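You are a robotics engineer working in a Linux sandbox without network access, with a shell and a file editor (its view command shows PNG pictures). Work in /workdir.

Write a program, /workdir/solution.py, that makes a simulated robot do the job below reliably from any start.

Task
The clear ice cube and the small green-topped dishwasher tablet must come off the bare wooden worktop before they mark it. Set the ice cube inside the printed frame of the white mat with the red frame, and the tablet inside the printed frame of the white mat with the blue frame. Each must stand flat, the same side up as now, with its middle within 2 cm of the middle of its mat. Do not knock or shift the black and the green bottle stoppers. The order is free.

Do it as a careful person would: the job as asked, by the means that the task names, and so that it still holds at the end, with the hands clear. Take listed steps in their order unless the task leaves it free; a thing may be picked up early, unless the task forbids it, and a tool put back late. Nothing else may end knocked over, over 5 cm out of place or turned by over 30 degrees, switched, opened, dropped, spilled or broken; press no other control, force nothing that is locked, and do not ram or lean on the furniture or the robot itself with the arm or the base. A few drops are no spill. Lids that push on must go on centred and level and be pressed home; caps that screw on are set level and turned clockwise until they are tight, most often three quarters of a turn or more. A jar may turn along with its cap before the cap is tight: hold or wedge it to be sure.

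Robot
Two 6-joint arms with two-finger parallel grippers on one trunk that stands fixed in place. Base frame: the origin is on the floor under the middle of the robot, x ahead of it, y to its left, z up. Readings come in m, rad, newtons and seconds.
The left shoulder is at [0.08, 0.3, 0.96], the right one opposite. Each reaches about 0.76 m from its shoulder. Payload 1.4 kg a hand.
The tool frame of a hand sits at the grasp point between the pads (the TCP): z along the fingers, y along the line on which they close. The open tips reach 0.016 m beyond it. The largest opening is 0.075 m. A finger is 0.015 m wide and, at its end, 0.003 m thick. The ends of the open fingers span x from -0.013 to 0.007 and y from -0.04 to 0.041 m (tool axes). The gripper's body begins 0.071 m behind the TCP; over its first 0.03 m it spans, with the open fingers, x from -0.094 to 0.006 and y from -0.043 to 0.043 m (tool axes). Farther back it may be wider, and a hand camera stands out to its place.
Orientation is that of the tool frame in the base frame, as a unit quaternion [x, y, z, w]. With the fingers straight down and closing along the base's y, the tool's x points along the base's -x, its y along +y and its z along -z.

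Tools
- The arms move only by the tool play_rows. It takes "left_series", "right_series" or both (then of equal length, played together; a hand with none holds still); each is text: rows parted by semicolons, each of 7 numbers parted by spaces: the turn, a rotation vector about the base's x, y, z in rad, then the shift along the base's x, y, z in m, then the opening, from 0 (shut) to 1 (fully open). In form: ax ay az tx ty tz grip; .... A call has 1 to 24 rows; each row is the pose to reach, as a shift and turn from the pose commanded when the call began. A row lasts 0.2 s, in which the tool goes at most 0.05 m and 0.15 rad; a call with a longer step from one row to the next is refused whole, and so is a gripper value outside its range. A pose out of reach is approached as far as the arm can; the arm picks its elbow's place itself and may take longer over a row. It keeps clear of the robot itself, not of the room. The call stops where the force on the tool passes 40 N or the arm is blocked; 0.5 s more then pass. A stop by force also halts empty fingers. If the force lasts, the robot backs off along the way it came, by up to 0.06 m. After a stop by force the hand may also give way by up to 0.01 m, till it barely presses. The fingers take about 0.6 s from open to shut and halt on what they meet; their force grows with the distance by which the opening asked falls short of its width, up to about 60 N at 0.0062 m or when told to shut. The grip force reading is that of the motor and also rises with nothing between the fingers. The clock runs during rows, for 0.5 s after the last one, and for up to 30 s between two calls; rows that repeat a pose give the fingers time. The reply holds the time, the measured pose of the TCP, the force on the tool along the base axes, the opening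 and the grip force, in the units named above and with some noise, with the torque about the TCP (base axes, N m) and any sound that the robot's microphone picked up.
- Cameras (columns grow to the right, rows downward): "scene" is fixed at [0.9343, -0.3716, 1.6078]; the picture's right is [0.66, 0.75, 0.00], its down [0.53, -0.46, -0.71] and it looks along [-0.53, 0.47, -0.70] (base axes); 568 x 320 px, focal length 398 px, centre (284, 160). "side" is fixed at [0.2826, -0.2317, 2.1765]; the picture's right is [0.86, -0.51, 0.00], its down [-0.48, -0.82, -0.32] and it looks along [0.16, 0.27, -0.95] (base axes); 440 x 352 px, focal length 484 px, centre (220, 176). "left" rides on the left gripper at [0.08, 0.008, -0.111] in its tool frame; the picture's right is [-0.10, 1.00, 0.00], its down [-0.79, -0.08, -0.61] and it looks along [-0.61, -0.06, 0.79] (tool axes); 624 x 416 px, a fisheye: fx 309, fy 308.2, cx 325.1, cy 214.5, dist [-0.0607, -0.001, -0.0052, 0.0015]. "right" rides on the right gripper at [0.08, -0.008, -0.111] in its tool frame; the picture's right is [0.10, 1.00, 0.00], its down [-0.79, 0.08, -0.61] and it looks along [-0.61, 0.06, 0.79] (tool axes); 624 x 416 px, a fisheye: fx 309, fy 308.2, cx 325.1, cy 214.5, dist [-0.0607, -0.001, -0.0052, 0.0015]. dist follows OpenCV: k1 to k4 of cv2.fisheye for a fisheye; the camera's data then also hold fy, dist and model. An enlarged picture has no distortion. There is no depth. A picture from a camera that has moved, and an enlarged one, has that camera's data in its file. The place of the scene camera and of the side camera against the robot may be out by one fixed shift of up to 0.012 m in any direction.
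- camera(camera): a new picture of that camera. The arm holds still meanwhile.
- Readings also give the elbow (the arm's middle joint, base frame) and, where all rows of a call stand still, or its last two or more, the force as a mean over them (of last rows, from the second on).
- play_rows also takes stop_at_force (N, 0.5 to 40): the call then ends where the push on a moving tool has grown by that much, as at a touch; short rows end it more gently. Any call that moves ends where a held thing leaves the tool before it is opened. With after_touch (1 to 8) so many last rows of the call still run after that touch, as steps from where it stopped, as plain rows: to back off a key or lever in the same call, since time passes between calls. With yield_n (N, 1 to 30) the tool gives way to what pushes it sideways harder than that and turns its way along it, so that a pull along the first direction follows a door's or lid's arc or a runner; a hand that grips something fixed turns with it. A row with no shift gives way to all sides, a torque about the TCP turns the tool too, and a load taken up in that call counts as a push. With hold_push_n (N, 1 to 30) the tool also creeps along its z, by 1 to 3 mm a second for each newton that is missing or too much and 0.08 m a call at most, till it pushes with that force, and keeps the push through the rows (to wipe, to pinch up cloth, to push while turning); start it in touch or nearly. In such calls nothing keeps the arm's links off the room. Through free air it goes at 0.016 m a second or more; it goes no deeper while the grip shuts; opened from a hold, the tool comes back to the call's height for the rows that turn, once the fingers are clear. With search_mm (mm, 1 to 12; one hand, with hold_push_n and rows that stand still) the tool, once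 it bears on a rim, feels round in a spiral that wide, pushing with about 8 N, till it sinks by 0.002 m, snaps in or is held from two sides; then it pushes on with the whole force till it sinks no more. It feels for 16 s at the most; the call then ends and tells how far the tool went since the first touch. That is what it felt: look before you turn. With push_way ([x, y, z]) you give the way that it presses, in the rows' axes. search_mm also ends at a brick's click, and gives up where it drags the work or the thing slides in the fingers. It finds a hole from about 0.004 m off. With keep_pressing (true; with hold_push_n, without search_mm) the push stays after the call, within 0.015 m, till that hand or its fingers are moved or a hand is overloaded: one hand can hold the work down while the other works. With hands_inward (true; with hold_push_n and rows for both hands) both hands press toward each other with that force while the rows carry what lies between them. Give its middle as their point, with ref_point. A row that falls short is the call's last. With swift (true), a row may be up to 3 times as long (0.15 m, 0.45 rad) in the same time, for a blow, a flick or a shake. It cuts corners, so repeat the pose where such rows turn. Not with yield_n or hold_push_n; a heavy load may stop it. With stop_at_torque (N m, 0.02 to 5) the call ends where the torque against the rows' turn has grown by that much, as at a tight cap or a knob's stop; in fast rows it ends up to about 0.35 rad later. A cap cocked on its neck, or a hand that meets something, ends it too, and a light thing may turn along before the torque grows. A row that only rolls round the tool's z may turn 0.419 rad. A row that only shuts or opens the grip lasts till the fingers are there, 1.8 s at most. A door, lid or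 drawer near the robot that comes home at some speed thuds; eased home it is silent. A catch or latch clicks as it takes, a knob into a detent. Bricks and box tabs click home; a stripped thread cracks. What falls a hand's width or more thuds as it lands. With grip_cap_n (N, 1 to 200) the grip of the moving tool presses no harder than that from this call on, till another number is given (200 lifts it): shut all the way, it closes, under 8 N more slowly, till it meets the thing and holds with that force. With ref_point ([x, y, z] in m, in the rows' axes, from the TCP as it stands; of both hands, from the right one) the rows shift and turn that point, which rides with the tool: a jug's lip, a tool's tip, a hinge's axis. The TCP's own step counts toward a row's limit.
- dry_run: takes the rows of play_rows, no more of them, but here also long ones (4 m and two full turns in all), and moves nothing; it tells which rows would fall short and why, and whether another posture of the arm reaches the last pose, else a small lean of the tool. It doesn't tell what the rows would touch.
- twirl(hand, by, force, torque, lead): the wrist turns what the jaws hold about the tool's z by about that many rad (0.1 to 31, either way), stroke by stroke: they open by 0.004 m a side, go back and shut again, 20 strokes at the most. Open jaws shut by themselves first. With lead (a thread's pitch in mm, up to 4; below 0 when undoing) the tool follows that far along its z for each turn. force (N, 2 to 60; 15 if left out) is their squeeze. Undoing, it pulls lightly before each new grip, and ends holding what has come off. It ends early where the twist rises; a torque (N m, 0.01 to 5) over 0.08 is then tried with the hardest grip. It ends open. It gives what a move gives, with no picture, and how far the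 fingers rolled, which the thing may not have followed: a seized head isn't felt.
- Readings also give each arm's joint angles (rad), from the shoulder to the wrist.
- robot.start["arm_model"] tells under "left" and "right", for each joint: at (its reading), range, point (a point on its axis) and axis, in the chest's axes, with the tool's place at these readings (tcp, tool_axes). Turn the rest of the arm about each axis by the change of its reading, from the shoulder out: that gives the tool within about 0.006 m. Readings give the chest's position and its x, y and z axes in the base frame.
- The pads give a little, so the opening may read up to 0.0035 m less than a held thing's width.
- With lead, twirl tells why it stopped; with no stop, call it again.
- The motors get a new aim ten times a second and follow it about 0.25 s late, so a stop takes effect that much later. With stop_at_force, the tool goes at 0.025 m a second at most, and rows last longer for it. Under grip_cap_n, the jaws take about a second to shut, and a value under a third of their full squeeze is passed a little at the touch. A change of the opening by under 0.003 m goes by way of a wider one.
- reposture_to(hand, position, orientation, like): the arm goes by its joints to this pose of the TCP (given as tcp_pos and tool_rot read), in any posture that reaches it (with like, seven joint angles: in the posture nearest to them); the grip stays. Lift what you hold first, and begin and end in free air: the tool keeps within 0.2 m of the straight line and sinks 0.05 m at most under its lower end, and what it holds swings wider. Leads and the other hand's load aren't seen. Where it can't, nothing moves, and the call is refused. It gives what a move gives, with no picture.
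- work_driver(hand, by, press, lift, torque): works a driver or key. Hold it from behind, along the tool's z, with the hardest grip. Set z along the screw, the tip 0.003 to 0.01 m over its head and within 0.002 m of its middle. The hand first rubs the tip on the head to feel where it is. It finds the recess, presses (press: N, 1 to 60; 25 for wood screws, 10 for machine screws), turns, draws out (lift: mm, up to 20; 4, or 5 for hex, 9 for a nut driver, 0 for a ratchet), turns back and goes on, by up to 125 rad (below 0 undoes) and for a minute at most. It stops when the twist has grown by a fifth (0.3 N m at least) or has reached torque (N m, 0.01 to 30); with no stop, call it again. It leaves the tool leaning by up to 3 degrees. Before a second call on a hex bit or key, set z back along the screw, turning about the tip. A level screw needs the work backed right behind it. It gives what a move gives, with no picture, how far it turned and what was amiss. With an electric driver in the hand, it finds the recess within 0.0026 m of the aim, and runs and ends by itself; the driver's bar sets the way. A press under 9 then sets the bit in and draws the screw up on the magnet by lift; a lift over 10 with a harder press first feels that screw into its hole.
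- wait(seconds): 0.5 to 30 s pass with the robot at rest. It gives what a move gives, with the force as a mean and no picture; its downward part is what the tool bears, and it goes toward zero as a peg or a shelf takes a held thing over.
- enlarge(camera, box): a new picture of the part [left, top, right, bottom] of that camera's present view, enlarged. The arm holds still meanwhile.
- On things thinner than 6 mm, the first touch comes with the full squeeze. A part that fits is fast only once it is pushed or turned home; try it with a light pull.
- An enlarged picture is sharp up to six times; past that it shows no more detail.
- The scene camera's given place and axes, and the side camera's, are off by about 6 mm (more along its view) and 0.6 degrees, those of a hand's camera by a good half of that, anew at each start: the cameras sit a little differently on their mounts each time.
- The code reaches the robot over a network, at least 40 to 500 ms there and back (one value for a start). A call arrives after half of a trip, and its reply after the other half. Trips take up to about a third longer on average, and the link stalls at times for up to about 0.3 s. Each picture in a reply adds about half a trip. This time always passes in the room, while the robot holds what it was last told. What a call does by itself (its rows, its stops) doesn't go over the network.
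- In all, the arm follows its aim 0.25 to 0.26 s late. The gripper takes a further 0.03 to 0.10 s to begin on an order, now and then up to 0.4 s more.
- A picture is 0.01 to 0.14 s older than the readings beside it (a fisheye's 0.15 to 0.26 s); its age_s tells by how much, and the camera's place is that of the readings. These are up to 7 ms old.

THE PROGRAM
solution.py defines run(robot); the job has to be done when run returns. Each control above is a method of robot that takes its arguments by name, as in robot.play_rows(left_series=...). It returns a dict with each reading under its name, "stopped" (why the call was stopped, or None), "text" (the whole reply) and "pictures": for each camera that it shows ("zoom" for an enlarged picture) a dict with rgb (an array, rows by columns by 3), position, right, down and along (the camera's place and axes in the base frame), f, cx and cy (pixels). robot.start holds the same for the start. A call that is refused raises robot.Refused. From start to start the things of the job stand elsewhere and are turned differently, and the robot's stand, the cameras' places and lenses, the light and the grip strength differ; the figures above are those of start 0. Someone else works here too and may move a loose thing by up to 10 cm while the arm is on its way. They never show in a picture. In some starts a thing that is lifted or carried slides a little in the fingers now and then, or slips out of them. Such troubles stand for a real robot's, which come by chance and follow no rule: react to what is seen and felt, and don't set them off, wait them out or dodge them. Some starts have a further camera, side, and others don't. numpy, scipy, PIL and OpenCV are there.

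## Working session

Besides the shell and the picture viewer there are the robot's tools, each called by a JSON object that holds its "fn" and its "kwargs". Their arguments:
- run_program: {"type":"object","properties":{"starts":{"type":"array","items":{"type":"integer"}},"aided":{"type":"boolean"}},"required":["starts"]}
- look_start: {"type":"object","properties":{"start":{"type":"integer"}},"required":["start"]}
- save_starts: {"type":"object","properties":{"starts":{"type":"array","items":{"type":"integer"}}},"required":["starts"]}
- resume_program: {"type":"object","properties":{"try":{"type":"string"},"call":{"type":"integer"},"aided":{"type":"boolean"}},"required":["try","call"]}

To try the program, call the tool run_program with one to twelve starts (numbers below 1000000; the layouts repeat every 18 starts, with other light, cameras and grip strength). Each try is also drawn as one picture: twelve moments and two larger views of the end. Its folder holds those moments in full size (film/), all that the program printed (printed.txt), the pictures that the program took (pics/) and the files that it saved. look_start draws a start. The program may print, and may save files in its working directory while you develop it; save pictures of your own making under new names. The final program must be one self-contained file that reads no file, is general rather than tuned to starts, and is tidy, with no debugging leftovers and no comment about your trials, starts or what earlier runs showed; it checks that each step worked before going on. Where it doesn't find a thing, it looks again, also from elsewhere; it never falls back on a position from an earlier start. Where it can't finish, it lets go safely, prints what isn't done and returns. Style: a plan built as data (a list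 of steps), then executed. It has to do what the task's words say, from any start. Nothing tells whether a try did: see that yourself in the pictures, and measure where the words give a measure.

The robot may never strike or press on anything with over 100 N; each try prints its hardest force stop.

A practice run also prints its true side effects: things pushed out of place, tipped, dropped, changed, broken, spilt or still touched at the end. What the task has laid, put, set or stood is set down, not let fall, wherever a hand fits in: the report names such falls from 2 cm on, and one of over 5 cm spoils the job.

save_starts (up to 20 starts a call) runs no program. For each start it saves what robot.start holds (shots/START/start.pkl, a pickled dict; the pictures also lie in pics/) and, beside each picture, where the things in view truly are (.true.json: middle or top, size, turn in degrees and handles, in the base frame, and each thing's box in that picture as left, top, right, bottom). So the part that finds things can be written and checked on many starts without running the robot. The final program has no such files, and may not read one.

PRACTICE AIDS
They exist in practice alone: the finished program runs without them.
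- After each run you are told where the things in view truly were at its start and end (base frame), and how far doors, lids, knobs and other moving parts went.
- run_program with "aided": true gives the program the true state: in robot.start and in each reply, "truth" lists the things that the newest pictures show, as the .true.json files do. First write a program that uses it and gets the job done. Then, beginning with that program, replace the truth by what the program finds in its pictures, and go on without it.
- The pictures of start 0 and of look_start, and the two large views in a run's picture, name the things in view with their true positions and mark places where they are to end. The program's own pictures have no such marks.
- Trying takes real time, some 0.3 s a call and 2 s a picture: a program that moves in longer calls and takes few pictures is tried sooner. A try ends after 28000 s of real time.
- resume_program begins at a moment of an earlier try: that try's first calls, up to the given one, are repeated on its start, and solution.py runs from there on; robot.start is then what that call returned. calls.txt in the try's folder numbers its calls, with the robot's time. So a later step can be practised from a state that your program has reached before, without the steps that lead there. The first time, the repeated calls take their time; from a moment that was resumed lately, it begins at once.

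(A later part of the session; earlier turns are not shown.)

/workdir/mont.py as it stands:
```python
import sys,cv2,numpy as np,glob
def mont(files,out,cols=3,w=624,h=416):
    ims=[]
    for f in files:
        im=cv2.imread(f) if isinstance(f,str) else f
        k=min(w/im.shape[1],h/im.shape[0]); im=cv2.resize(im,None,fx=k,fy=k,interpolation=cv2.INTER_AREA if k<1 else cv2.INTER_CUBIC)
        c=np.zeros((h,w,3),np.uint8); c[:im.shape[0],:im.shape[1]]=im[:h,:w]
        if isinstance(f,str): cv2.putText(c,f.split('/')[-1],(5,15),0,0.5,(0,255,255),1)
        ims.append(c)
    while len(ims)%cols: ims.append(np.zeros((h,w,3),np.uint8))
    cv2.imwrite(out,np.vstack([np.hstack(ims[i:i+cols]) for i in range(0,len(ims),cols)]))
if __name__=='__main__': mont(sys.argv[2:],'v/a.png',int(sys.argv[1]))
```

```bash
cd /workdir && cat src/e_arm.py src/f_eyes.py
```

```text
# ---------------------------------------------------------------- the arms

Pose = namedtuple("Pose", "tcp frame")
FULL_OPENING = 0.075
# How far each joint's friction lets it trail its command.
JOINT_PLAY = np.array([0.005, 0.015, 0.0, 0.011, 0.01, 0.008, 0.007])
ERROR_PIVOT = np.array([0.0, 0.0, -0.12])
# A finger's far and near edges as the hand's camera sees them, in tool axes with y counted from its pad.
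FINGER_BACK = np.array([(-0.004, 0, 0.014), (-0.014, 0, 0.002), (-0.025, 0, -0.013), (-0.034, 0, -0.032)])
FINGER_FRONT = np.array([(0.0065, 0.0022, 0.015), (0.0065, 0.0077, -0.012), (0.0065, 0.0155, -0.032),
                         (0.0065, 0.0225, -0.050)])
GRIPPER_BODY = grid([-0.094, 0.009], [-0.064, 0.064], [-0.1, -0.056]).reshape(-1, 3)
HAND_CAMERA, HAND_CAMERA_RADIUS = np.array([0.08, 0.0, -0.111]), 0.018


def tool_frame(heading, lean):
    """Axes of a hand whose fingers close level and lean out from straight down towards the heading."""
    heading, lean = np.broadcast_arrays(heading, lean)
    out, cos, sin = towards(heading), np.cos(lean)[..., None], np.sin(lean)[..., None]
    return np.stack([-cos * out - sin * UP, np.cross(UP, out), sin * out - cos * UP], -1)


def heading_of(frame):
    return np.arctan2(-frame[..., 0, 1], frame[..., 1, 1])


def moved(pose, way):
    """The pose after a turn and a shift, both in the base frame."""
    return Pose(pose.tcp + way[3:], turn(way[:3]) @ pose.frame)


def way_between(start, end):
    return np.r_[Rotation.from_matrix(end.frame @ start.frame.T).as_rotvec(), end.tcp - start.tcp]


def in_base(pose, points):
    return pose.tcp[..., None, :] + points @ np.swapaxes(pose.frame, -1, -2)


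def along_line(corners, count):
    shares = (np.arange(count)[:, None] + 0.5) / count
    return np.concatenate([a + shares * (b - a) for a, b in zip(corners, corners[1:])])


def on_fingers(points, opening):
    """The points of one finger on both fingers."""
    return [(points + [0, opening / 2, 0]) * [1, side, 1] for side in (1, -1)]


def finger_edges(opening):
    parts = []
    for corners, outward in ((FINGER_BACK, -1), (FINGER_FRONT, 1)):
        for line, side in zip(on_fingers(corners, opening), (1, -1)):
            tangents = np.repeat(unit(np.diff(line, axis=0)), 5, 0)
            parts.append((along_line(line, 5), tangents, np.tile([0.0, side * outward, 0.0], (len(tangents), 1))))
    return Edges(*[np.concatenate(part) for part in zip(*parts)], "dark", 0.6, 0.0008)


class Arm:
    """One arm with its hand camera. Poses are true ones: the believed error of the readings is allowed for."""

    def __init__(self, robot, side, belief):
        self.robot, self.side, self.belief = robot, side, belief
        self.readings = robot.start
        self.opening = self.width
        self.load, self.lag = None, np.zeros(len(JOINT_PLAY))
        belief.reset(side, np.zeros(6), [0.004, 0.004, 0.003, 2.5 * DEG, 3 * DEG, 2 * DEG])

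        view, pose = View(robot.start["pictures"][side], side), self.read_pose
        self.camera_place, self.camera_axes = (view.eye - pose.tcp) @ pose.frame, view.axes @ pose.frame
        self.mount_error, self.mount_score = np.zeros(3), 0.45

        self.model = model = robot.start["arm_model"][side]
        self.chest = chest = np.array(robot.start["chest position"])
        joints, roll_axis = np.array(model["point"]) + chest, np.array(model["axis"][6])
        wrist = joints[6] + roll_axis * ((joints[5] - joints[6]) @ roll_axis)
        self.base, self.shoulder = joints[0], (apart(joints[0], joints[1]), joints[1][2])
        self.links = np.linalg.norm(np.diff([joints[1], joints[3], joints[4], wrist], axis=0), axis=-1)
        self.wrist = np.array(model["tool_axes"]) @ (wrist - chest - model["tcp"])

    @property
    def read_pose(self):
        frame = Rotation.from_quat(self.readings[f"{self.side}_tool_rot"]).as_matrix()
        return Pose(np.array(self.readings[f"{self.side}_tcp_pos"]), frame)

    @property
    def width(self):
        return self.readings[f"{self.side}_gripper_width"]

    @property
    def error(self):
        """Shift and turn, in tool axes, from the pose that is read to the true one."""
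        error = self.belief[self.side]
        spin = turn(error[3:])
        return error[:3] + ERROR_PIVOT - spin @ ERROR_PIVOT, spin

    @property
    def pose(self):
        (tcp, frame), (shift, spin) = self.read_pose, self.error
        return Pose(tcp + frame @ shift, frame @ spin)

    @property
    def joint_play(self):
        """The turn and shift of the tool that the play of each joint amounts to."""
        axes, shift, tcp, columns = np.eye(3), self.chest, self.read_pose.tcp, []
        angles = np.subtract(self.readings[f"{self.side}_joint angles"], self.model["at"])
        for point, axis, angle in zip(self.model["point"], self.model["axis"], angles):
            point, axis = axes @ point + shift, axes @ axis
            columns.append(np.r_[axis, np.cross(axis, tcp - point)])
            spin = turn(angle * axis)
            axes, shift = spin @ axes, spin @ (shift - point) + point
        return np.transpose(columns) * JOINT_PLAY

    def as_read(self, pose):
        shift, spin = self.error
        frame = pose.frame @ spin.T
        return Pose(pose.tcp - frame @ shift, frame)

    def bearing(self, places):
        offset = np.asarray(places)[..., :2] - self.base[:2]
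        return np.arctan2(offset[..., 1], offset[..., 0])

    def spare_reach(self, pose):
        """How much farther the arm could stretch at this pose; below zero where it can't take the pose."""
        tcp, frame = self.as_read(pose)
        upper, fore, hand = self.links
        wrist, fingers = tcp + frame @ self.wrist, frame[..., 2]
        out = towards(self.bearing(wrist))
        pitch = np.arctan2(np.sum(fingers * out, -1), -fingers[..., 2])
        far = np.sum((wrist - self.base) * out, -1) - self.shoulder[0] - hand * np.sin(pitch)
        high = wrist[..., 2] + hand * np.cos(pitch) - self.shoulder[1]
        span = np.hypot(far, high)
        slope = np.arctan2(high, far) - np.arccos(np.clip((span ** 2 + fore ** 2 - upper ** 2) / (2 * span * fore), -1, 1))
        allowed = (np.abs(slope + np.pi / 2 - pitch) < 1.72) & (span > 0.14)
        return np.where(allowed, upper + fore - span, -1.0)

    def play(self, rows, **options):
        """Plays rows of (turn, shift) from the pose now commanded."""
        before, grip = self.read_pose, np.clip(self.opening / FULL_OPENING, 0, 1)
        command = moved(moved(before, self.joint_play @ self.lag), rows[-1])
        series = "; ".join(" ".join(f"{value:.5f}" for value in (*row, grip)) for row in rows)
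        try:
            self.readings = self.robot.play_rows(**{f"{self.side}_series": series}, **options)
        except self.robot.Refused as refusal:
            raise Setback(f"a move of the {self.side} arm was refused: {refusal}") from refusal
        self.lag = np.clip(np.linalg.pinv(self.joint_play) @ way_between(self.read_pose, command), -1, 1)
        travel = np.linalg.norm(self.read_pose.tcp - before.tcp)
        self.belief.loosen(self.side, [0.0004 + 0.004 * travel, 0.0008 + 0.012 * travel, 0.0004 + 0.004 * travel]
                           + [(0.08 + 1.2 * travel) * DEG] * 3)
        if self.readings["stopped"] and "short" not in self.readings["stopped"]:
            self.lag[:] = 0
            raise Setback(f"the {self.side} arm was stopped: {self.readings['stopped']}")

    def way_to(self, pose):
        return way_between(self.read_pose, self.as_read(pose))

    def move(self, pose, pace=0.03):
        """Takes up the joints' play, then goes straight to the pose, easing in and out, by about `pace` a row."""
        way, play = self.way_to(pose), self.joint_play
        steps = np.linalg.pinv(play) @ way
        ways = np.sign(steps) * (np.abs(steps) > 0.2)
        take_up = play @ (ways * np.maximum(0.65 - ways * self.lag, 0))
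        count = int(np.ceil(max(np.linalg.norm(way[:3]) / 0.085, np.linalg.norm(way[3:]) / pace, 1.5)))
        shares = 0.5 - 0.5 * np.cos(np.pi * np.r_[:count + 1, count] / count)
        rows = np.r_[np.zeros((1, 6)), [take_up / 2], take_up + np.outer(shares, way)]
        for first in range(0, len(rows) - 1, 24):
            self.play(rows[first + 1:first + 25] - rows[first])

    def settle(self, pose, tolerance, pace=0.012, tries=4):
        """Goes to the pose, and makes up for what the soft joints leave short. Returns the miss."""
        for _ in range(tries):
            way = self.way_to(pose)
            if np.linalg.norm(way[3:]) < tolerance and np.linalg.norm(way[:3]) < 2.5 * DEG:
                break
            self.move(pose, pace)
        return np.linalg.norm(self.way_to(pose)[3:])

    def set_opening(self, opening, **options):
        self.opening = opening
        self.play(np.zeros((4, 6)), **options)

    def view(self, picture):
        """A picture of the hand's camera, with the gripper masked out."""
        view = View(picture, self.side)
        frame = view.axes.T @ self.camera_axes
        pose = Pose(view.eye - frame @ self.camera_place, frame)
        if view.fisheye is not None and self.load is None and self.mount_score < 0.7:
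            self.check_mount(view, pose)
        view.eye = view.given_eye = view.eye + frame @ self.mount_error
        view.pivot, view.frame = pose.tcp + frame @ ERROR_PIVOT, frame
        for finger in on_fingers(np.stack([FINGER_BACK, FINGER_FRONT], 1), self.width):
            for part in np.r_[finger[:-1], finger[1:]].reshape(2, -1, 2, 3).swapaxes(0, 1):
                view.hide(in_base(pose, (part.reshape(-1, 1, 3) + box_corners((0.002, 0.002), -0.002, 0.002)).reshape(-1, 3)))
        view.hide(in_base(pose, GRIPPER_BODY))
        self.belief.aim(view)
        return view

    def check_mount(self, view, pose):
        """Finds how the camera sits on its mount from where it shows the fingers."""
        edges = finger_edges(self.width)
        edges = edges._replace(points=in_base(pose, edges.points), tangents=edges.tangents @ pose.frame.T,
                               outward=edges.outward @ pose.frame.T)
        best = np.zeros(3)
        for step, slack in ((0.0012, 1.6), (0.0002, 0.6)):
            steps = np.arange(-8, 9) * step
            errors = best + grid(steps, steps, 1.6 * steps).reshape(-1, 3) @ view.axes
            scores = match(view, [edges], -errors, slack, 0.85)
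            best = errors[scores.argmax()]
        if scores.max() > self.mount_score:
            self.mount_error, self.mount_score = best @ pose.frame, scores.max()


# ---------------------------------------------------------------- looking

class Eyes:
    """Takes pictures and keeps the belief up to date with them."""

    def __init__(self, robot, belief, arms):
        self.robot, self.belief, self.arms = robot, belief, arms
        self.fixed = [camera for camera in ("scene", "side") if camera in robot.start["pictures"]]
        for camera in self.fixed:
            belief.reset(camera, np.zeros(6), [0.009, 0.009, 0.012] + [0.7 * DEG] * 3)
        self.mistakes = []

    def view(self, camera, box=None):
        if box is None:
            picture = self.robot.camera(camera=camera)["pictures"][camera]
        else:
            picture = self.robot.enlarge(camera=camera, box=[int(edge) for edge in box])["pictures"]["zoom"]
        if camera in self.arms:
            return self.arms[camera].view(picture)
        view = View(picture, camera)
        self.belief.aim(view)
        return view

    @staticmethod
    def boxes(view, points, radius):
        """Middles and half sizes of the parts of a view that show so much round each point."""
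        half = np.clip(radius * view.pixels_per_metre(points) / view.size[1], 1 / 12, 0.35)[..., None] * view.size
        return np.clip(view.project(points), half, view.size - half), half

    def close_up(self, view, point, radius):
        middle, half = self.boxes(view, point, radius)
        return self.view(view.camera, [*(middle - half), *(middle + half)])

    def close_ups(self, view, middle, radius):
        """Enlarged pictures that cover a circle on the worktop, the likeliest parts first."""
        steps = np.linspace(-radius, radius, 41)
        points = on_worktop(grid(middle[0] + steps, middle[1] + steps).reshape(-1, 2), 0.016)
        distances = np.linalg.norm(points[:, :2] - middle[:2], axis=-1)
        pixels = view.project(points)
        wanted = view.shows(pixels) & (distances < radius) & (points[:, 0] > NEAREST_WORKTOP)
        wanted &= view.eye[2] - WORKTOP_Z > 0.4 * np.linalg.norm(points - view.eye, axis=-1)
        points, pixels, chance = points[wanted], pixels[wanted], np.exp(-distances[wanted] / (0.3 * radius))
        middles, halves = self.boxes(view, points, 0.1)
        margins = 0.03 * view.pixels_per_metre(points)[:, None]
        covers = (np.abs(middles[:, None] - pixels) < halves[:, None] - margins).all(-1)
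        enough = 0.01 * chance.sum()
        while len(points) and (covers @ chance).max() > enough:
            best = (covers @ chance).argmax()
            chance = chance * ~covers[best]
            yield self.close_up(view, points[best], 0.1)

    def views_of(self, cameras, middle, radius):
        for camera in cameras:
            view = self.view(camera)
            yield view
            yield from self.close_ups(view, middle, radius)

    def is_free(self, name, pose):
        """Whether a match may be this thing: it isn't another one, nor one that proved wrong before."""
        others = [other for other in self.belief.known if other != name and (other in MATS) == (name in MATS)]
        taken = [self.belief[other] for other in others] + [place for other, place in self.mistakes if other == name]
        return all(apart(place, pose) > 0.026 for place in taken)

    def find(self, names, views, middle, radius, lenience=0.12):
        """Searches the views, in turn, for things within a circle. Returns the names of those found."""
        matches, found = {name: [] for name in KINDS if name in names}, set()

        def accept(name, margin):
            for score, pose, view in sorted(matches[name], key=lambda entry: -entry[0]):
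                if name not in found and score > KINDS[name].sure + margin and self.is_free(name, pose):
                    self.belief.aim(view)
                    self.belief.place(name, pose, 0.05)
                    self.belief.fuse(view, name, pose, 0.0)
                    self.belief.loosen(name, (1.1 - score) * np.array([0.008, 0.008, 5 * DEG]))
                    found.add(name)

        for view in views:
            for name in [name for name in matches if name not in found]:
                if view.pixels_per_metre(on_worktop(middle)) > KINDS[name].resolution:
                    matches[name] += [(*entry, view) for entry in search(view, name, middle, radius)]
                    accept(name, max(-lenience, 0))
            if len(found) == len(matches):
                break
        for name in matches:
            accept(name, -lenience)
        return found

    def survey(self, cameras):
        """Searches the whole worktop for the things whose place is not known."""
        belief = self.belief
        if set(MATS) - belief.known:
            self.find(set(MATS) - belief.known, map(self.view, cameras), WORKTOP_MIDDLE, 0.62)
        if SOUGHT - belief.known:
            middle = np.mean([belief[mat][:2] for mat in MATS if mat in belief.known] or [WORKTOP_MIDDLE], 0)
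            self.find(SOUGHT - belief.known, self.views_of(cameras, middle, 0.5), middle, 0.55)

    def slide(self, arm, view):
        """How far the load has slid down in the fingers; zero if the view doesn't show it."""
        load, pose = arm.load, arm.pose
        foot = load.foot(pose)
        lift = (foot[2] - WORKTOP_Z) * UP
        if load.name == ICE:
            view = self.close_up(view, foot, 0.05)
        edges = outline(load.name, load.pose(pose), view.eye - lift)
        slides = np.arange(-0.012, 0.03, 0.0005)
        shifts = lift + grid(np.arange(-2, 3) * 0.0007, -slides) @ [pose.frame[:, 1], UP]
        scores = match(view, edges, shifts.reshape(-1, 3), 0.6, 0.45).reshape(-1, len(slides)).max(0)
        best = np.argmax(scores - 4 * np.abs(slides))
        return slides[best] if scores[best] > KINDS[load.name].fair - 0.1 else 0.0

    def look(self, arm, needed=(), view=None):
        """Updates the things in the hand's view; those that aren't in their place are sought nearby.

        Returns the names of the things that were seen; the needed ones are sought with all cameras.
        """
        belief, view = self.belief, view or self.view(arm.side)
        seen, missed = set(), set()
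        for name in [name for name in KINDS if name in belief.known]:
            own_view, middle = view, on_worktop(belief[name], 0.016)
            if name == ICE:
                if apart(middle, view.eye) > 0.25 or not view.shows(view.project(middle)):
                    continue
                own_view = self.close_up(view, middle, 0.04 + 2 * belief.doubt(view, ICE))
            if arm.load:
                own_view.hide(in_base(arm.pose, arm.load.corners))
            if belief.in_view(own_view, name):
                (seen if belief.track(own_view, name) else missed).add(name)
        belief.aim(view)
        for name in [name for name in KINDS if name in (missed | set(needed)) - seen - set(STOPPERS)]:
            place = belief[name]
            views = chain([view], self.close_ups(view, place, 0.13) if name == ICE else [])
            if self.find({name}, views, place, 0.13, 0.12 if name in needed else 0.0):
                seen.add(name)
            elif name in needed:
                self.find({name}, self.views_of(self.fixed, place, 0.13), place, 0.13)
        moved = [name for name in STOPPERS if name in missed]
        for name in moved + [name for name in STOPPERS if name not in belief.known][:1]:
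            self.find({name}, [view], belief[name] if name in moved else arm.pose.tcp, 0.15, -0.15)
        return seen
```

```bash
cd /workdir && cat src/g_plan.py
```

```text
# ---------------------------------------------------------------- choosing grips and routes

# The hand's lean, the height of its TCP over the thing's foot, and how far the thing's middle is ahead of it.
Grip = namedtuple("Grip", "lean height ahead")
# Where a thing is to go: onto a mat, or to a spot (x, y, yaw) where the other hand takes it over.
Goal = namedtuple("Goal", "mat spot")
# `twist` is the hand's heading against the thing's yaw.
Choice = namedtuple("Choice", "cost grip twist opening")
QUARTERS = np.arange(4) * np.pi / 2
LOW_CARRY, HIGH_CARRY = 0.016, 0.047
FINGER_HULL = np.r_[FINGER_FRONT, along_line(FINGER_FRONT, 1), FINGER_BACK[:3] + FINGER_FRONT[:3] * [0, 1, 0]]
HAND_BALLS = np.array([[*HAND_CAMERA, HAND_CAMERA_RADIUS + 0.004], [0.05, 0, -0.105, 0.016], [0.02, 0, -0.09, 0.016],
                       *([0.006, y, -0.063, 0.006] for y in np.linspace(-0.06, 0.06, 7))])


class Load(namedtuple("Load", "name grip yaw width opening origin")):
    """A held thing: its yaw against the hand's heading, the opening to let it go with, and where it was taken."""

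    @property
    def corners(self):
        corners = box_corners(KINDS[self.name].half, 0, KINDS[self.name].height) @ turn(self.yaw * UP).T
        return (corners + [self.grip.ahead, 0, -self.grip.height]) @ tool_frame(0.0, self.grip.lean)

    def foot(self, hand):
        return hand.tcp + self.grip.ahead * towards(heading_of(hand.frame)) - self.grip.height * UP

    def pose(self, hand):
        return np.array([*self.foot(hand)[:2], heading_of(hand.frame) + self.yaw])


def tips_below(lean):
    return 0.016 * np.cos(lean) + 0.007 * np.sin(lean)


def grips_for(name):
    """The grips that keep the fingertips and the hand's camera off the worktop, with their costs."""
    options = []
    for lean in np.arange(30, 61, 2) * DEG:
        tips, camera = tips_below(lean), HAND_CAMERA_RADIUS - HAND_CAMERA @ tool_frame(0.0, lean)[2]
        height = max(tips + KINDS[name].height / 5, camera + 0.004)
        share = (height - tips) / KINDS[name].height
        for extra in (0.0, 0.006) if share < 0.56 else ():
            cost = 0.3 * ((lean - 38 * DEG) / (15 * DEG)) ** 2 + 3 * (share - 0.2) + 120 * extra
            options.append((cost, Grip(lean, height, 0.007 * np.sin(lean) + extra)))
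    return options


def hand_at(grip, places, headings, level=0.0):
    """Poses of a hand that holds a thing at these places, `level` above the worktop."""
    tcp = on_worktop(places, grip.height + level) - grip.ahead * towards(headings)
    return Pose(tcp, np.broadcast_to(tool_frame(headings, grip.lean), tcp.shape + (3,)))


def raised(pose, height):
    """The pose lifted and drawn back a little, which needs no more reach."""
    return Pose(pose.tcp + height * (UP - 0.45 * towards(heading_of(pose.frame))), pose.frame)


def within_reach(arm, pose):
    for _ in range(3):
        lack = np.clip(0.003 - arm.spare_reach(pose), 0, 0.05)
        pose = Pose(pose.tcp - np.multiply(lack[..., None], towards(arm.bearing(pose.tcp))), pose.frame)
    return pose


def clearance(pose, opening, obstacles, load=None):
    """Least gap between the hand, with its load, and upright drums given as (x, y, radius, height)."""
    points = np.concatenate(on_fingers(FINGER_HULL, opening) + ([] if load is None else [load.corners]))
    balls = np.r_[np.c_[points, np.full(len(points), 0.002)], HAND_BALLS]
    middles, gap = in_base(pose, balls[:, :3]), np.ones(pose.tcp.shape[:-1])
    for x, y, radius, height in obstacles:
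        beside = np.hypot(middles[..., 0] - x, middles[..., 1] - y) - radius
        gap = np.minimum(gap, (np.maximum(beside, middles[..., 2] - WORKTOP_Z - height) - balls[:, 3]).min(-1))
    return gap


def stance_cost(arm, pose, opening, obstacles):
    """How awkward it is to come down to a pose and leave it again; infinite where it can't be done."""
    reach = np.minimum(arm.spare_reach(pose), arm.spare_reach(raised(pose, LOW_CARRY)) + 0.002)
    gap = np.min([clearance(raised(pose, height), opening, obstacles) for height in (0, 0.015, 0.03)], 0)
    swing = wrap(heading_of(pose.frame) - arm.bearing(pose.tcp))
    cost = np.clip(1 - reach / 0.025, 0, 1) ** 2 + 4 * np.clip(1 - gap / 0.025, 0, 1) ** 2 + 0.8 * swing ** 2
    return np.where((reach > 0.001) & (gap > 0.002) & (np.abs(swing) < 70 * DEG), cost, np.inf)


class Planner:
    """Chooses arms, grips and routes from what is believed now."""

    def __init__(self, belief, arms):
        self.belief, self.arms = belief, arms

    def obstacles(self, name):
        others = [other for other in self.belief.known if other != name and other not in MATS]
        return [(*self.belief[other][:2], size_of(other), KINDS[other].height + MAT_THICKNESS) for other in others]

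    def over_worktop(self, places, margin):
        """Whether places lie among the things, where there is sure to be worktop."""
        rims = [self.belief[name][:2] + KINDS[name].half[1] * circle(12) for name in self.belief.known]
        hull = cv2.convexHull(np.float32(np.concatenate(rims)))
        return np.array([cv2.pointPolygonTest(hull, (float(x), float(y)), True) > margin for x, y in places])

    def pick_pose(self, name, grip, twist):
        pose = self.belief[name]
        return hand_at(grip, pose, pose[2] + twist, MAT_THICKNESS if self.belief.mat_under(name) else 0.0)

    def pick_choice(self, arm, name, grip, obstacles):
        """The best way to take the thing with this grip; the closing fingers square it up if need be."""
        askew = np.array([0, -8, 8, -16, 16, -24, 24]) * DEG
        half, options = np.array(KINDS[name].half), []
        for quarter in QUARTERS:
            across = 2 * np.abs(towards(quarter + np.pi / 2)[:2]) @ half
            for room in (0.026, 0.016):
                opening = min(across + room, FULL_OPENING)
                costs = stance_cost(arm, self.pick_pose(name, grip, quarter + askew), opening, obstacles)
                costs += 0.07 * (askew / (8 * DEG)) ** 2 + 25 * (across - 2 * half[1])
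                costs += 200 * np.maximum(0.024 - (opening - across - 2 * half[0] * np.abs(np.sin(askew))), 0) ** 1.2
                options.append(Choice(costs.min(), grip, quarter + askew[costs.argmin()], opening))
        return min(options, key=lambda choice: choice.cost)

    def place_choice(self, arm, goal, grip, opening, obstacles):
        """Cost and heading of the best way to set a thing down with this grip."""
        if goal.mat:
            headings = arm.bearing(self.belief[goal.mat]) + np.arange(-66, 67, 6) * DEG
        else:
            headings = wrap(goal.spot[2] + QUARTERS)
        costs = stance_cost(arm, self.place_pose(goal, grip, headings), opening, obstacles)
        return costs.min(), headings[costs.argmin()]

    def place_pose(self, goal, grip, heading):
        if goal.mat:
            return hand_at(grip, self.belief[goal.mat], heading, MAT_THICKNESS)
        return hand_at(grip, goal.spot, heading)

    def choose(self, arm, name, goal):
        """The best grip with which this arm can both take the thing and set it down."""
        obstacles, options = self.obstacles(name), []
        for cost, grip in grips_for(name):
            choice = self.pick_choice(arm, name, grip, obstacles)
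            if np.isfinite(choice.cost):
                cost += self.place_choice(arm, goal, grip, choice.opening, obstacles)[0]
            options.append(choice._replace(cost=choice.cost + cost))
        return min(options, key=lambda choice: choice.cost)

    def free_spots(self, name):
        steps = np.arange(-0.3, 0.31, 0.025)
        spots = (self.belief[name][:2] + self.belief[MAT_OF[name]][:2]) / 2 + grid(steps, steps).reshape(-1, 2)
        for other in self.belief.known - {name}:
            spots = spots[np.linalg.norm(spots - self.belief[other][:2], axis=-1) > size_of(other) + 0.026]
        return spots[self.over_worktop(spots, 0.008)]

    def relays(self, name, goal):
        """Ways to move a thing in two goes, by a free spot on the worktop, as (cost, legs)."""
        spots, obstacles = self.free_spots(name), self.obstacles(name)
        headings = np.arange(-90, 90, 15) * DEG
        opening = 2 * KINDS[name].half[0] + 0.026
        firsts, seconds = [], []
        for arm in self.arms.values() if len(spots) else ():
            first = second = np.full((len(spots), 6), np.inf)
            for cost, grip in grips_for(name)[::2]:
                at_spot = cost + stance_cost(arm, hand_at(grip, spots[:, None], headings), opening, obstacles)
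                at_spot = at_spot.reshape(-1, 2, 6).min(1)
                first = np.minimum(first, at_spot + self.pick_choice(arm, name, grip, obstacles).cost)
                second = np.minimum(second, at_spot + self.place_choice(arm, goal, grip, opening, obstacles)[0])
            firsts.append((arm, first))
            seconds.append((arm, second))
        for (giver, first), (taker, second) in product(firsts, seconds):
            spot, heading = np.unravel_index(np.argmin(first + second), first.shape)
            stop = Goal(None, np.array([*spots[spot], headings[heading]]))
            yield np.min(first + second) + 2.0, [(giver, stop), (taker, goal)]

    def legs(self, name):
        """The cheapest way to get a thing onto its mat: its cost, and the arm and goal of each leg."""
        goal = Goal(MAT_OF[name], None)
        ways = [(self.choose(arm, name, goal).cost, [(arm, goal)]) for arm in self.arms.values()]
        if min(cost for cost, _ in ways) > 3.0:
            ways += self.relays(name, goal)
        return min(ways, key=lambda way: way[0])

    def route(self, arm, end):
        """Poses by which to carry the load to above its end pose: low and round what is in the way, or over it.

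        The first one is straight above or below the hand.
        """
        start, obstacles = arm.pose, self.obstacles(arm.load.name)
        shares = np.linspace(0, 1, 25)
        headings = heading_of(start.frame) + shares * wrap(heading_of(end.frame) - heading_of(start.frame))
        frames = tool_frame(headings, arm.load.grip.lean)
        routes = []
        for lift, swerve in product((LOW_CARRY, HIGH_CARRY), np.arange(-0.09, 0.1, 0.03)):
            last = raised(end, lift).tcp
            first = np.array([*start.tcp[:2], last[2]])
            bow = swerve * np.sin(np.pi * shares)[:, None] * unit(np.cross(UP, last - first))
            poses = within_reach(arm, Pose(first + shares[:, None] * (last - first) + bow, frames))
            gaps = clearance(poses, arm.width, obstacles, arm.load)
            wanted = np.minimum(0.016 if lift == LOW_CARRY else 0.008, np.interp(shares, [0, 0.2, 0.8, 1], [gaps[0], 0.02, 0.02, gaps[-1]]))
            cost = 600 * np.max(wanted - gaps).clip(0) + 8 * abs(swerve) + 1.5 * (lift == HIGH_CARRY)
            cost += 3 * (abs(swerve) > 0.01 and not self.over_worktop(poses.tcp[:, :2], -0.015).all())
            routes.append((cost, poses))
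        poses = min(routes, key=lambda route: route[0])[1]
        length = np.linalg.norm(np.diff(poses.tcp, axis=0), axis=-1).sum()
        stops = np.linspace(0, 24, int(length / 0.055) + 2).round().astype(int)
        return [Pose(poses.tcp[stop], poses.frame[stop]) for stop in stops]
```

```bash
cd /workdir && cat src/h_job.py src/z_dev.py
```

```text
# ---------------------------------------------------------------- the job

Step = namedtuple("Step", "action arguments")
TRAVEL_Z = WORKTOP_Z + 0.09
GRIP_FORCE = 20
WELL_PLACED, PLACED = 0.011, 0.017
MOST_PLANS = 16
# Heights and turns from which the hand looks at a thing, one after the other until it is seen.
HOVERS = [(0.085, 0.0), (0.085, 0.0), (0.065, 18 * DEG), (0.11, -18 * DEG), (0.085, 0.0)]
# Reaches and outward headings from which a hand looks over the worktop, clear of what stands at its ends.
LOOK_OUTS = [(0.42, -30 * DEG), (0.27, 10 * DEG)]


class Job:
    """Makes plans and carries out their steps."""

    def __init__(self, robot):
        self.belief = Belief()
        self.arms = {side: Arm(robot, side, self.belief) for side in ("left", "right")}
        self.eyes = Eyes(robot, self.belief, self.arms)
        self.planner = Planner(self.belief, self.arms)
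        self.out, self.choice, self.heading = set(), None, None

    def in_place(self, name, tolerance=WELL_PLACED):
        mat = MAT_OF[name]
        return {name, mat} <= self.belief.known and apart(self.belief[name], self.belief[mat]) < tolerance

    def plan(self):
        """The steps that remain to be done."""
        names = [name for name, mat in MAT_OF.items() if {name, mat} <= self.belief.known]
        ways = {name: self.planner.legs(name) for name in names if not self.in_place(name)}
        steps = []
        for name in sorted(ways, key=lambda name: ways[name][0] + (name == TABLET)):
            cost, legs = ways[name]
            for arm, goal in legs if np.isfinite(cost) else ():
                steps += [Step(action, (arm, name, goal))
                          for action in (self.approach, self.pick_up, self.carry, self.set_down, self.inspect)]
        return steps + [Step(self.clear_hands, ())] + [Step(self.review, (name,)) for name in MAT_OF]

    def survey(self):
        """Finds the things with the fixed cameras, and what they don't show with the hands' cameras."""
        self.eyes.survey(self.eyes.fixed)
        for arm, (reach, outward) in product(self.arms.values(), LOOK_OUTS):
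            if SOUGHT <= self.belief.known:
                return
            self.bring_out(arm)
            heading = outward * np.sign(arm.base[1])
            arm.move(Pose(on_worktop(arm.base + reach * towards(heading), 0.15), tool_frame(heading, 15 * DEG)))
            self.eyes.look(arm)
            self.eyes.survey([arm.side])
        if NEEDED - self.belief.known:
            self.clear_hands()
            self.eyes.mistakes.clear()
            self.eyes.survey(self.eyes.fixed)

    def rise(self, arm):
        """Lifts the hand to where it can travel over everything."""
        pose = arm.pose
        if pose.tcp[2] < TRAVEL_Z - 0.015:
            lift = TRAVEL_Z - pose.tcp[2]
            arm.move(Pose(pose.tcp + min(lift, 0.04) * UP - 0.01 * towards(heading_of(pose.frame)), pose.frame), 0.012)
            if lift > 0.05:
                arm.move(within_reach(arm, raised(arm.pose, TRAVEL_Z - arm.pose.tcp[2])))

    def park(self, arm):
        self.rise(arm)
        arm.move(Pose(np.array([arm.base[0] + 0.25, arm.base[1], TRAVEL_Z + 0.02]), tool_frame(0.0, 10 * DEG)))
        self.out.remove(arm)

    def clear_hands(self):
        for arm in list(self.out):
            self.park(arm)

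    def bring_out(self, arm):
        for other in self.out - {arm}:
            self.park(other)
        self.out.add(arm)
        self.rise(arm)

    def look_closely(self, arm, name, stance):
        """Looks at a thing from above the pose that stance() gives, and from elsewhere until it is seen."""
        self.bring_out(arm)
        arm.opening = FULL_OPENING
        for height, swing in HOVERS:
            pose = stance()
            arm.move(within_reach(arm, raised(Pose(pose.tcp, turn(swing * UP) @ pose.frame), height)))
            if name in self.eyes.look(arm, [name]) and apart(stance().tcp, pose.tcp) < 0.04:
                return
        self.eyes.mistakes.append((name, self.belief[name]))
        self.belief.known.discard(name)
        raise Setback(f"the hand's camera doesn't show the {name}")

    def approach(self, arm, name, goal):
        """Brings the open hand over the thing, and chooses the grip from what the hand's camera shows."""
        def stance():
            self.choice = self.planner.choose(arm, name, goal)
            if not np.isfinite(self.choice.cost):
                raise Setback(f"the {arm.side} arm can't move the {name}")
            return self.planner.pick_pose(name, self.choice.grip, self.choice.twist)

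        self.look_closely(arm, name, stance)
        arm.move(within_reach(arm, raised(stance(), HOVERS[0][0])))

    def pick_up(self, arm, name, goal):
        """Comes down round the thing, looking on the way, grips it and lifts it."""
        _, grip, twist, opening = self.choice
        arm.opening, expected = opening, self.belief[name]
        for lift in (KINDS[name].height + 0.012, 0.006):
            arm.settle(within_reach(arm, raised(self.planner.pick_pose(name, grip, twist), lift)), 0.004, tries=3)
            seen = name in self.eyes.look(arm, [name] if lift > 0.01 else [])
            if (lift > 0.01 and not seen) or apart(self.belief[name], expected) > 0.015:
                raise Setback(f"the {name} is not where it was")
            pose = self.planner.pick_pose(name, grip, twist)
            if clearance(pose, opening, self.planner.obstacles(name)) < 0.001:
                raise Setback(f"something is in the way of the {name}")
        if arm.settle(pose, 0.0022, pace=0.005) > 0.006:
            raise Setback(f"the hand doesn't get down to the {name}")

        arm.set_opening(0.0, grip_cap_n=GRIP_FORCE)
        pose, origin, quarter = arm.pose, self.belief[name], round(twist / (np.pi / 2))
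        if not -0.005 < arm.width - 2 * KINDS[name].half[1 - quarter % 2] < 0.003:
            arm.set_opening(opening)
            raise Setback(f"the fingers did not close squarely on the {name}")
        foot = on_worktop(origin, MAT_THICKNESS if self.belief.mat_under(name) else 0.0)
        heading = heading_of(pose.frame)
        grip = Grip(np.arccos(-pose.frame[2, 2]), pose.tcp[2] - foot[2], (foot - pose.tcp) @ towards(heading))
        arm.load = Load(name, grip, -quarter * np.pi / 2, arm.width, opening, np.array([*origin[:2], heading]))
        self.belief.known.discard(name)
        arm.settle(within_reach(arm, raised(arm.pose, LOW_CARRY)), 0.006, pace=0.006, tries=2)

    @staticmethod
    def check_hold(arm):
        if arm.width < arm.load.width - 0.006:
            raise Setback(f"the {arm.load.name} slipped out of the fingers")

    def watch_load(self, arm, needed=()):
        """Follows how the load sits in the fingers, and looks round. Returns the names of the things seen."""
        self.check_hold(arm)
        load, view = arm.load, self.eyes.view(arm.side)
        slide = self.eyes.slide(arm, view)
        if abs(slide) > 0.002:
            grip = load.grip._replace(height=load.grip.height + slide)
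            arm.load = load._replace(grip=grip)
            if grip.height - tips_below(grip.lean) > KINDS[load.name].height - 0.007:
                raise Setback(f"the {load.name} has slid to the fingertips")
        return self.eyes.look(arm, needed, view)

    def end_pose(self, arm, goal):
        load = arm.load
        cost, self.heading = self.planner.place_choice(arm, goal, load.grip, load.opening, self.planner.obstacles(load.name))
        if not np.isfinite(cost):
            raise Setback(f"the {load.name} can't be set down as it is held")
        return self.planner.place_pose(goal, load.grip, self.heading)

    def carry(self, arm, name, goal):
        """Takes the load to just above its goal in short legs, and follows the mat if that has been moved."""
        self.watch_load(arm)
        for _ in range(20):
            end = self.end_pose(arm, goal)
            level, *stops = self.planner.route(arm, end)
            if abs(level.tcp[2] - arm.pose.tcp[2]) > 0.007:
                arm.move(level, 0.008)
            arm.move(stops[0], 0.014)
            needed = {goal.mat} - {None} if len(stops) == 1 else set()
            if self.watch_load(arm, needed) >= needed and len(stops) == 1:
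                if apart(self.planner.place_pose(goal, arm.load.grip, self.heading).tcp, end.tcp) < 0.015:
                    return
            elif needed and apart(self.end_pose(arm, goal).tcp, end.tcp) < 0.015:
                break
        raise Setback(f"the hand's camera doesn't show the place for the {name}")

    def set_down(self, arm, name, goal):
        pose = self.planner.place_pose(goal, arm.load.grip, self.heading)
        arm.settle(within_reach(arm, raised(pose, 0.008)), 0.003, pace=0.008, tries=3)
        self.lower(arm, pose)

    def lower(self, arm, pose):
        """Brings the load down until it stands, and lets it go."""
        self.check_hold(arm)
        arm.settle(Pose(pose.tcp - 0.002 * UP, pose.frame), 0.003, pace=0.004, tries=2)
        self.check_hold(arm)
        self.let_go(arm, 0.005)

    def let_go(self, arm, doubt):
        load, arm.load = arm.load, None
        self.belief.place(load.name, load.pose(arm.pose), doubt)
        room = clearance(arm.pose, load.opening, self.planner.obstacles(load.name))
        arm.set_opening(load.opening if room > 0.002 else load.width + 0.008)

    def inspect(self, arm, name, goal):
        """Lifts the hand off the thing and checks that it stands where it should."""
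        self.rise(arm)
        if name not in self.eyes.look(arm, [name]):
            raise Setback(f"the {name} is not seen where it was set down")
        if goal.mat and not self.in_place(name):
            raise Setback(f"the {name} is off the middle of its mat")

    def review(self, name):
        """Checks, with the hands clear, that the thing still stands on its mat."""
        if not self.in_place(name):
            raise Setback(f"the {name} is not on the {MAT_OF[name]}")
        for camera in self.eyes.fixed:
            view = self.eyes.close_up(self.eyes.view(camera), on_worktop(self.belief[name]), 0.08)
            if all(self.belief.in_view(view, thing) and self.belief.track(view, thing) for thing in (MAT_OF[name], name)):
                return
        arm = min(self.arms.values(), key=lambda arm: apart(arm.base, self.belief[name]))
        self.look_closely(arm, name, lambda: hand_at(Grip(45 * DEG, 0.025, 0.03), self.belief[name], arm.bearing(self.belief[name])))
        self.park(arm)
        if not self.in_place(name):
            raise Setback(f"the {name} is no longer on the {MAT_OF[name]}")

    def put_aside(self, arm):
        """Frees the hand: what it still holds is set down, where it is or else where it was taken."""
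        load = arm.load
        try:
            self.check_hold(arm)
            place = load.pose(arm.pose)
            pose = hand_at(load.grip, place, heading_of(arm.pose.frame))
            if clearance(pose, load.width + 0.008, self.planner.obstacles(load.name), load) > 0.001:
                self.lower(arm, pose)
            else:
                self.carry(arm, load.name, Goal(None, load.origin))
                self.set_down(arm, load.name, Goal(None, load.origin))
        except Setback:
            if arm.load:
                self.let_go(arm, 0.02)
                self.belief.loosen(load.name, [0, 0, 30 * DEG])
        self.rise(arm)
        self.eyes.look(arm, [load.name])

    def work(self):
        """One plan, made and carried out; a setback ends it early."""
        for arm in self.out:
            if arm.load:
                self.put_aside(arm)
        if NEEDED - self.belief.known:
            self.survey()
        for step in self.plan():
            step.action(*step.arguments)


def run(robot):
    job = Job(robot)
    for _ in range(MOST_PLANS):
        try:
            job.work()
            break
        except Setback as setback:
            print(f"Planning anew: {setback}.")
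    for arm in job.out:
        if arm.load:
            job.put_aside(arm)
    job.clear_hands()
    for name in MAT_OF:
        if not job.in_place(name, PLACED):
            print(f"Not done: the {name} is not on the {MAT_OF[name]}.")


# ================================================================ development wrapper
import pickle as _pickle, copy as _copy, time as _time, traceback as _tb
_LOG = open("dev.txt", "w"); _LOOKS = []
def _p(*a):
    print(*a, file=_LOG); _LOG.flush()
def _f(v, k=1e3, d=1): return "[" + " ".join(f"{x*k:.{d}f}" for x in np.ravel(v)) + "]"
def _wrap(cls, name, after=None, before=None):
    old = getattr(cls, name)
    def new(self, *a, **k):
        if before: before(self, *a, **k)
        r = old(self, *a, **k)
        if after: after(self, r, *a, **k)
        return r
    new.__name__ = name
    setattr(cls, name, new)
class _Robot:
    def __init__(s, robot, side):
        s.r = robot; s.start = dict(robot.start); s.Refused = robot.Refused; s.truth = robot.start.get("truth"); s.calls = []; s.t = 0
        if not side: s.start["pictures"] = {k: v for k, v in robot.start["pictures"].items() if k != "side"}
    def __getattr__(s, n):
        def call(**k):
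            r = getattr(s.r, n)(**k); s.calls.append((n, k, r)); s.truth = r.get("truth") or s.truth; s.t = r.get("time", s.t)
            return r
        return call
def _err(b, name):
    tr = [t for t in (_R.truth or []) if t["name"].split()[-1] == name.replace("stopper ", "stopper\n").split("\n")[0].split()[-1]]
    if not tr: return _f(b[name][:2], 1e3, 0) + f"{b[name][2]/DEG:.0f}"
    t = min(tr, key=lambda t: apart(t["centre"], b[name])); per = KINDS[name].period
    return _f(b[name][:2] - t["centre"][:2]) + (f"{wrap(b[name][2]-t['yaw']*DEG, per)/DEG:.0f}" if per else "")
_old_fuse = Belief.fuse
def _fuse(self, view, name, seen, least):
    ok = _old_fuse(self, view, name, seen, least)
    sc = match(view, outline(name, self[name], view.eye), np.zeros((1, 3)), 0.6, 0.45)[0]
    _LOOKS.append((len(_R.calls) - 1, view.camera, name, ok, self[name], view.eye.copy(), view.axes.copy(), view.size.copy(), view.focal.copy()))
    _BUF.append(f"{name[:4]+name[-1]}{'' if ok else '!REJ'}{'*' if least == 0 else ''} {sc:.2f} {_err(self, name)}")
    return ok
Belief.fuse = _fuse; _BUF = []
def _flush(tag):
    _p(f"    {tag} #{len(_R.calls)}: " + "; ".join(_BUF)); _BUF.clear()
_wrap(Belief, "track", after=lambda s, r, view, name: r or _BUF.append(f"{name[:5]} MISSED"))
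_wrap(Eyes, "look", after=lambda s, r, arm, *a: _flush(f"look e={_f(s.belief[arm.side][:3])}{_f(s.belief[arm.side][3:], 1/DEG)}"),
      before=lambda s, arm, *a: _STATES.append((len(_R.calls), _copy.deepcopy(s.belief), arm.side, arm.readings, arm.load, arm.mount_error, arm.mount_score, a[:1])))
_STATES = []
def _truth(name):
    tr = [t for t in (_R.truth or []) if t["name"].split()[-1] == name.split()[-1]]
    return tr[0] if tr else None
def _slide(s, r, arm, view):
    t = _truth(arm.load.name); foot = arm.load.foot(arm.pose); x = ""
    if t:
        d = np.array(t["centre"]) - foot - KINDS[arm.load.name].height / 2 * UP
        x = f" true {_f(-d[2])} ah {_f(d @ towards(heading_of(arm.pose.frame)))} tilt {t.get('tilt')} z {(t['centre'][2]-WORKTOP_Z-KINDS[arm.load.name].height/2)*1e3:.0f}"
    _p(f"    slide #{len(_R.calls)} {None if r is None else _f(r)} lift {(foot[2]-WORKTOP_Z)*1e3:.0f}{x} f{arm.readings[arm.side+'_gripper_force']}")
_wrap(Eyes, "slide", after=_slide)
_wrap(Eyes, "survey", after=lambda s, r, *a: _flush("survey"))
_wrap(Arm, "check_mount", after=lambda s, r, *a: _p(f"    mount {_f(s.mount_error)} {s.mount_score:.2f}"))
_wrap(Arm, "move", after=lambda s, r, pose, *a, **k: _p(f"      t{_R.t:.0f} move->{_f(pose.tcp - [0, 0, WORKTOP_Z], 1e3, 0)} miss {_f(s.way_to(pose)[3:])}{_f(s.way_to(pose)[:3], 1/DEG)} F{_f(s.readings[s.side+'_ft_force'], 1, 0)} w{s.width*1e3:.1f} {s.readings['stopped'] or ''}"))
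_wrap(Arm, "set_opening", after=lambda s, r, *a, **k: _p(f"      grip w{s.width*1e3:.1f} f{s.readings[s.side+'_gripper_force']} z{(s.pose.tcp[2]-WORKTOP_Z)*1e3:.1f} F{_f(s.readings[s.side+'_ft_force'], 1, 0)}"))
for _n in [n for n, v in vars(Job).items() if callable(v) and not n.startswith("_") and n in ("approach", "pick_up", "carry", "set_down", "inspect", "put_aside", "park", "survey", "draw_mat", "return_mat", "look_out", "review")]:
    _wrap(Job, _n, before=lambda s, *a, _n=_n, **k: _p(f"{_n} {[getattr(x, 'side', x if isinstance(x, str) else '') for x in a]}" + (f" cost {s.choice.cost:.2f} lean {s.choice.grip.lean/DEG:.0f} h {s.choice.grip.height*1e3:.0f} ah {s.choice.grip.ahead*1e3:.0f} tw {s.choice.twist/DEG:.0f} op {s.choice.opening*1e3:.0f}" if _n == "pick_up" else "")))
_old_init = Setback.__init__
def _sb(self, *a): _old_init(self, *a); _p("SETBACK", *a)
Setback.__init__ = _sb
_run = run
def run(robot):
    global _R
    _R = _Robot(robot, side=_SIDE(robot)); t = _time.process_time()
    try:
        _run(_R)
    except Exception:
        _p(_tb.format_exc()); raise
    finally:
        _p(f"END t={_R.t} calls={len(_R.calls)} cpu={_time.process_time()-t:.0f}")
        plain = lambda b: (b.slots, b.mean, b.spread, b.known)
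        _pickle.dump(dict(start=_R.start, calls=_R.calls, looks=_LOOKS, states=[(s[0], plain(s[1]), s[2], s[3], s[4] and [tuple(x) if isinstance(x, tuple) else x for x in s[4]], *s[5:]) for s in _STATES]), open("log.pkl", "wb"))
def _SIDE(robot):
    return int(round(robot.start["pictures"]["scene"]["f"] * 10)) % 2 == 0

def _insp(self, arm, name, goal):
    if name == ICE:
        for h in (0.03, 0.02):
            arm.move(raised(arm.pose, h), 0.012)
            v = self.eyes.view(arm.side); _STATES.append((len(_R.calls) - 1, _copy.deepcopy(self.belief), arm.side, arm.readings, arm.load, arm.mount_error, arm.mount_score, "onmat"))
            self.eyes.close_up(v, on_worktop(self.belief[ICE], 0.016), 0.06)
    self.rise(arm)
    v = self.eyes.view(arm.side)
    if name == ICE:
        _STATES.append((len(_R.calls) - 1, _copy.deepcopy(self.belief), arm.side, arm.readings, arm.load, arm.mount_error, arm.mount_score, "onmat"))
        self.eyes.close_up(v, on_worktop(self.belief[ICE], 0.016), 0.06)
    else:
        self.eyes.look(arm, [name], v)
def _rev(self, name):
    for c in self.eyes.fixed:
        v = self.eyes.view(c); a = self.arms["left"]
        _STATES.append((len(_R.calls) - 1, _copy.deepcopy(self.belief), "left", a.readings, None, a.mount_error, a.mount_score, "rev" + name[:3]))
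        self.eyes.close_up(v, on_worktop(self.belief[name], 0.016), 0.08)
Job.inspect, Job.review = _insp, _rev
```

```bash
cd /workdir && cat look.py && ls runs | tail -30 && ls runs/012_start0 2>/dev/null; cat t_hand.py | head -80; cat t_fric3.py
```

```text
"""python3 look.py RUN call [call...]: pictures of these calls (1-based as in dev.txt #n; takes the pictures of the look ending there)"""
import sys,pickle,glob
from sol import *
import sol
from mont import mont
def load(run):
    d=sorted(glob.glob(f'runs/{run}*'))[-1]; return pickle.load(open(d+'/log.pkl','rb'))
def restore(L,st):
    class R: pass
    r=R(); r.start=L['start']; j=Job(r); b=j.belief
    b.slots,b.mean,b.spread,b.known=st[1][0],st[1][1].copy(),st[1][2].copy(),set(st[1][3])
    arm=j.arms[st[2]]; arm.readings=st[3]; arm.mount_error,arm.mount_score=st[5],st[6]
    if st[4]: arm.load=Load(st[4][0],Grip(*st[4][1]),*st[4][2:])
    return j,arm,r
def draw(L,i,marks=True):
    n,k,r=L['calls'][i]; p=list(r['pictures'].values())[0]; cam=k['camera']
    im=p['rgb'][:,:,::-1].copy()
    sts=[s for s in L['states'] if s[0]<=i]
    if cam in('left','right') and sts and marks:
        j,arm,_=restore(L,sts[-1]); v=arm.view(p)
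        cs,_=cv2.findContours(v.hidden,cv2.RETR_LIST,cv2.CHAIN_APPROX_NONE); cv2.drawContours(im,cs,-1,(0,140,255),1)
        for name in j.belief.known:
            for e in outline(name,j.belief[name],v.eye):
                for q in np.clip(v.project(e.points),-9999,9999): cv2.circle(im,(int(q[0]),int(q[1])),1,(255,0,255),-1)
    v=View(p,cam)
    for l in L['looks'] if marks else ():
        if l[1]==cam and i<=l[0]<=i+12 and abs(l[8][0]-v.focal[0])<1e-3 and np.linalg.norm(l[5]-v.eye)<0.04 and not any(c[0]=='play_rows' for c in L['calls'][i:l[0]]):
            v2=View(p,cam); v2.eye,v2.axes=l[5],l[6]
            for e in outline(l[2],l[4],v2.eye):
                for q in np.clip(v2.project(e.points),-9999,9999): cv2.circle(im,(int(q[0]),int(q[1])),1,(255,255,0) if l[3] else (0,0,255),-1)
    cv2.putText(im,f'{i+1} {cam}',(5,15),0,0.5,(0,255,255),1)
    return im
if __name__=='__main__':
    L=load(sys.argv[1]); ims=[]
    for a in sys.argv[2:]:
        ims.append(draw(L,abs(int(a))-1,int(a)>0))
    mont(ims,'v/a.png',min(len(ims),3 if len(ims)>4 else 2),*((520,347) if len(ims)>4 else (624,416)))
006_start8
007_start18
007_start19
007_start20
007_start21
007_start22
007_start23
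007_start24
007_start25
007_start26
007_start27
007_start28
007_start29
008_start0
008_start1
009_start1
010_start1
010_start4
010_start7
011_start1
011_start4
011_start7
012_start0
012_start10
012_start2
012_start4
012_start5
012_start6
012_start8
012_start9
calls.txt
dev.txt
film
film.png
log.pkl
pics
printed.txt
solution.py
from look import *
def samples(runs):
    out=[]
    for d in runs:
        L=load(d.split('/')[-1]); key=None
        for st in L['states']:
            if not st[4] or isinstance(st[7],str): continue
            j,arm,_=restore(L,st); i=st[0]-1; load_=arm.load
            n,k,r=L['calls'][i]
            if n=='play_rows': continue
            t=[t for t in r['truth'] if t['name'].split()[-1]==load_.name.split()[-1]]
            if not t: continue
            if key!=tuple(load_.origin): key=tuple(load_.origin); first=load_; idx=0
            arm.load=first; idx+=1
            v=arm.view(list(r['pictures'].values())[0]); pose=arm.pose; foot=first.foot(pose)
            vn=arm.view(list(L['calls'][i-(n=='enlarge')][2]['pictures'].values())[0])
            true=foot[2]+KINDS[first.name].height/2-t[0]['centre'][2]
            out.append(dict(d=d,i=i+1,load=first,pose=pose,view=v,native=vn,true=true,idx=idx,tilt=t[0]['tilt']))
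    return out
def face(s,hs,ws):
    load_,pose=s['load'],s['pose']; ahead=towards(heading_of(pose.frame))
    half=KINDS[load_.name].half[round(load_.yaw/(np.pi/2))%2]
    return load_.foot(pose)-half*ahead+grid(hs,ws)@[UP,pose.frame[:,1]]
if __name__=='__main__':
    S=samples(sorted(glob.glob('runs/012_*'))); 
    for name in (ICE,TABLET):
        ims=[]
        for s in S:
            if s['load'].name!=name: continue
            px=s['view'].project(face(s,np.arange(0.04,-0.016,-0.0003)-s['true'],np.arange(-0.0135,0.0135,0.0003)))
            im=np.stack([s['view'].sample(np.ascontiguousarray(s['view'].rgb[...,c]),px) for c in (2,1,0)],-1); im=np.uint8(np.clip(im*1.4,0,255))
            cv2.putText(im,f"{s['d'].split('start')[1]}/{s['i']} {s['true']*1e3:.0f}",(2,10),0,0.38,(0,255,255),1); im[133,:6]=(255,0,255); ims.append(im)
        mont(ims,f'v/{name[:3]}.png',19,92,188)
    cv2.imwrite('v/a.png',np.vstack([cv2.imread('v/ice.png'),cv2.imread('v/tab.png')]))
from look import *
np.set_printoptions(precision=1,suppress=True,linewidth=220,sign=' ')
class R: pass
L=load(sys.argv[1]); r=R(); r.start=L['start']; j=Job(r); a,b=map(int,sys.argv[2:4]); act=[1,3,4]
cmd={s:j.arms[s].read_pose for s in j.arms}
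for i,(n,k,rep) in enumerate(L['calls']):
    if n!='play_rows': continue
    side='left' if 'left_series' in k else 'right'; arm=j.arms[side]
    rows=np.array([x.split() for x in k[side+'_series'].split(';')],float)[:,:6]
    q0=np.array(arm.readings[side+'_joint angles']); arm.readings=rep; P=arm.joint_play; q=np.array(rep[side+'_joint angles'])
    cmd[side]=moved(cmd[side],rows[-1])
    if rep['stopped']: cmd[side]=arm.read_pose
    off=way_between(arm.read_pose,cmd[side]); out=towards(arm.bearing(arm.read_pose.tcp)); B=np.array([out,UP])
    W=np.diag([1/0.004]*3+[1/0.001]*3); A=W@P; damp=np.linalg.solve(A.T@A+np.eye(7),A.T@W@off)
    tu=rows[1] if len(rows)>2 else rows[0]
    if a<=i+1<=b: print(i+1,'tu',B@tu[3:]*1e3,'way',B@(rows[-1]-tu)[3:]*1e3,'dq',((q-q0)/np.maximum(JOINT_PLAY,1e-9))[act],'off',B@off[3:]*1e3,'lag',(np.linalg.pinv(P)@off)[act],'damp',damp[act],'z%.0f'%((arm.read_pose.tcp[2]-WORKTOP_Z)*1e3),'reach%.0f'%(arm.spare_reach(arm.read_pose)*1e3),'q',q[act].round(2))
```

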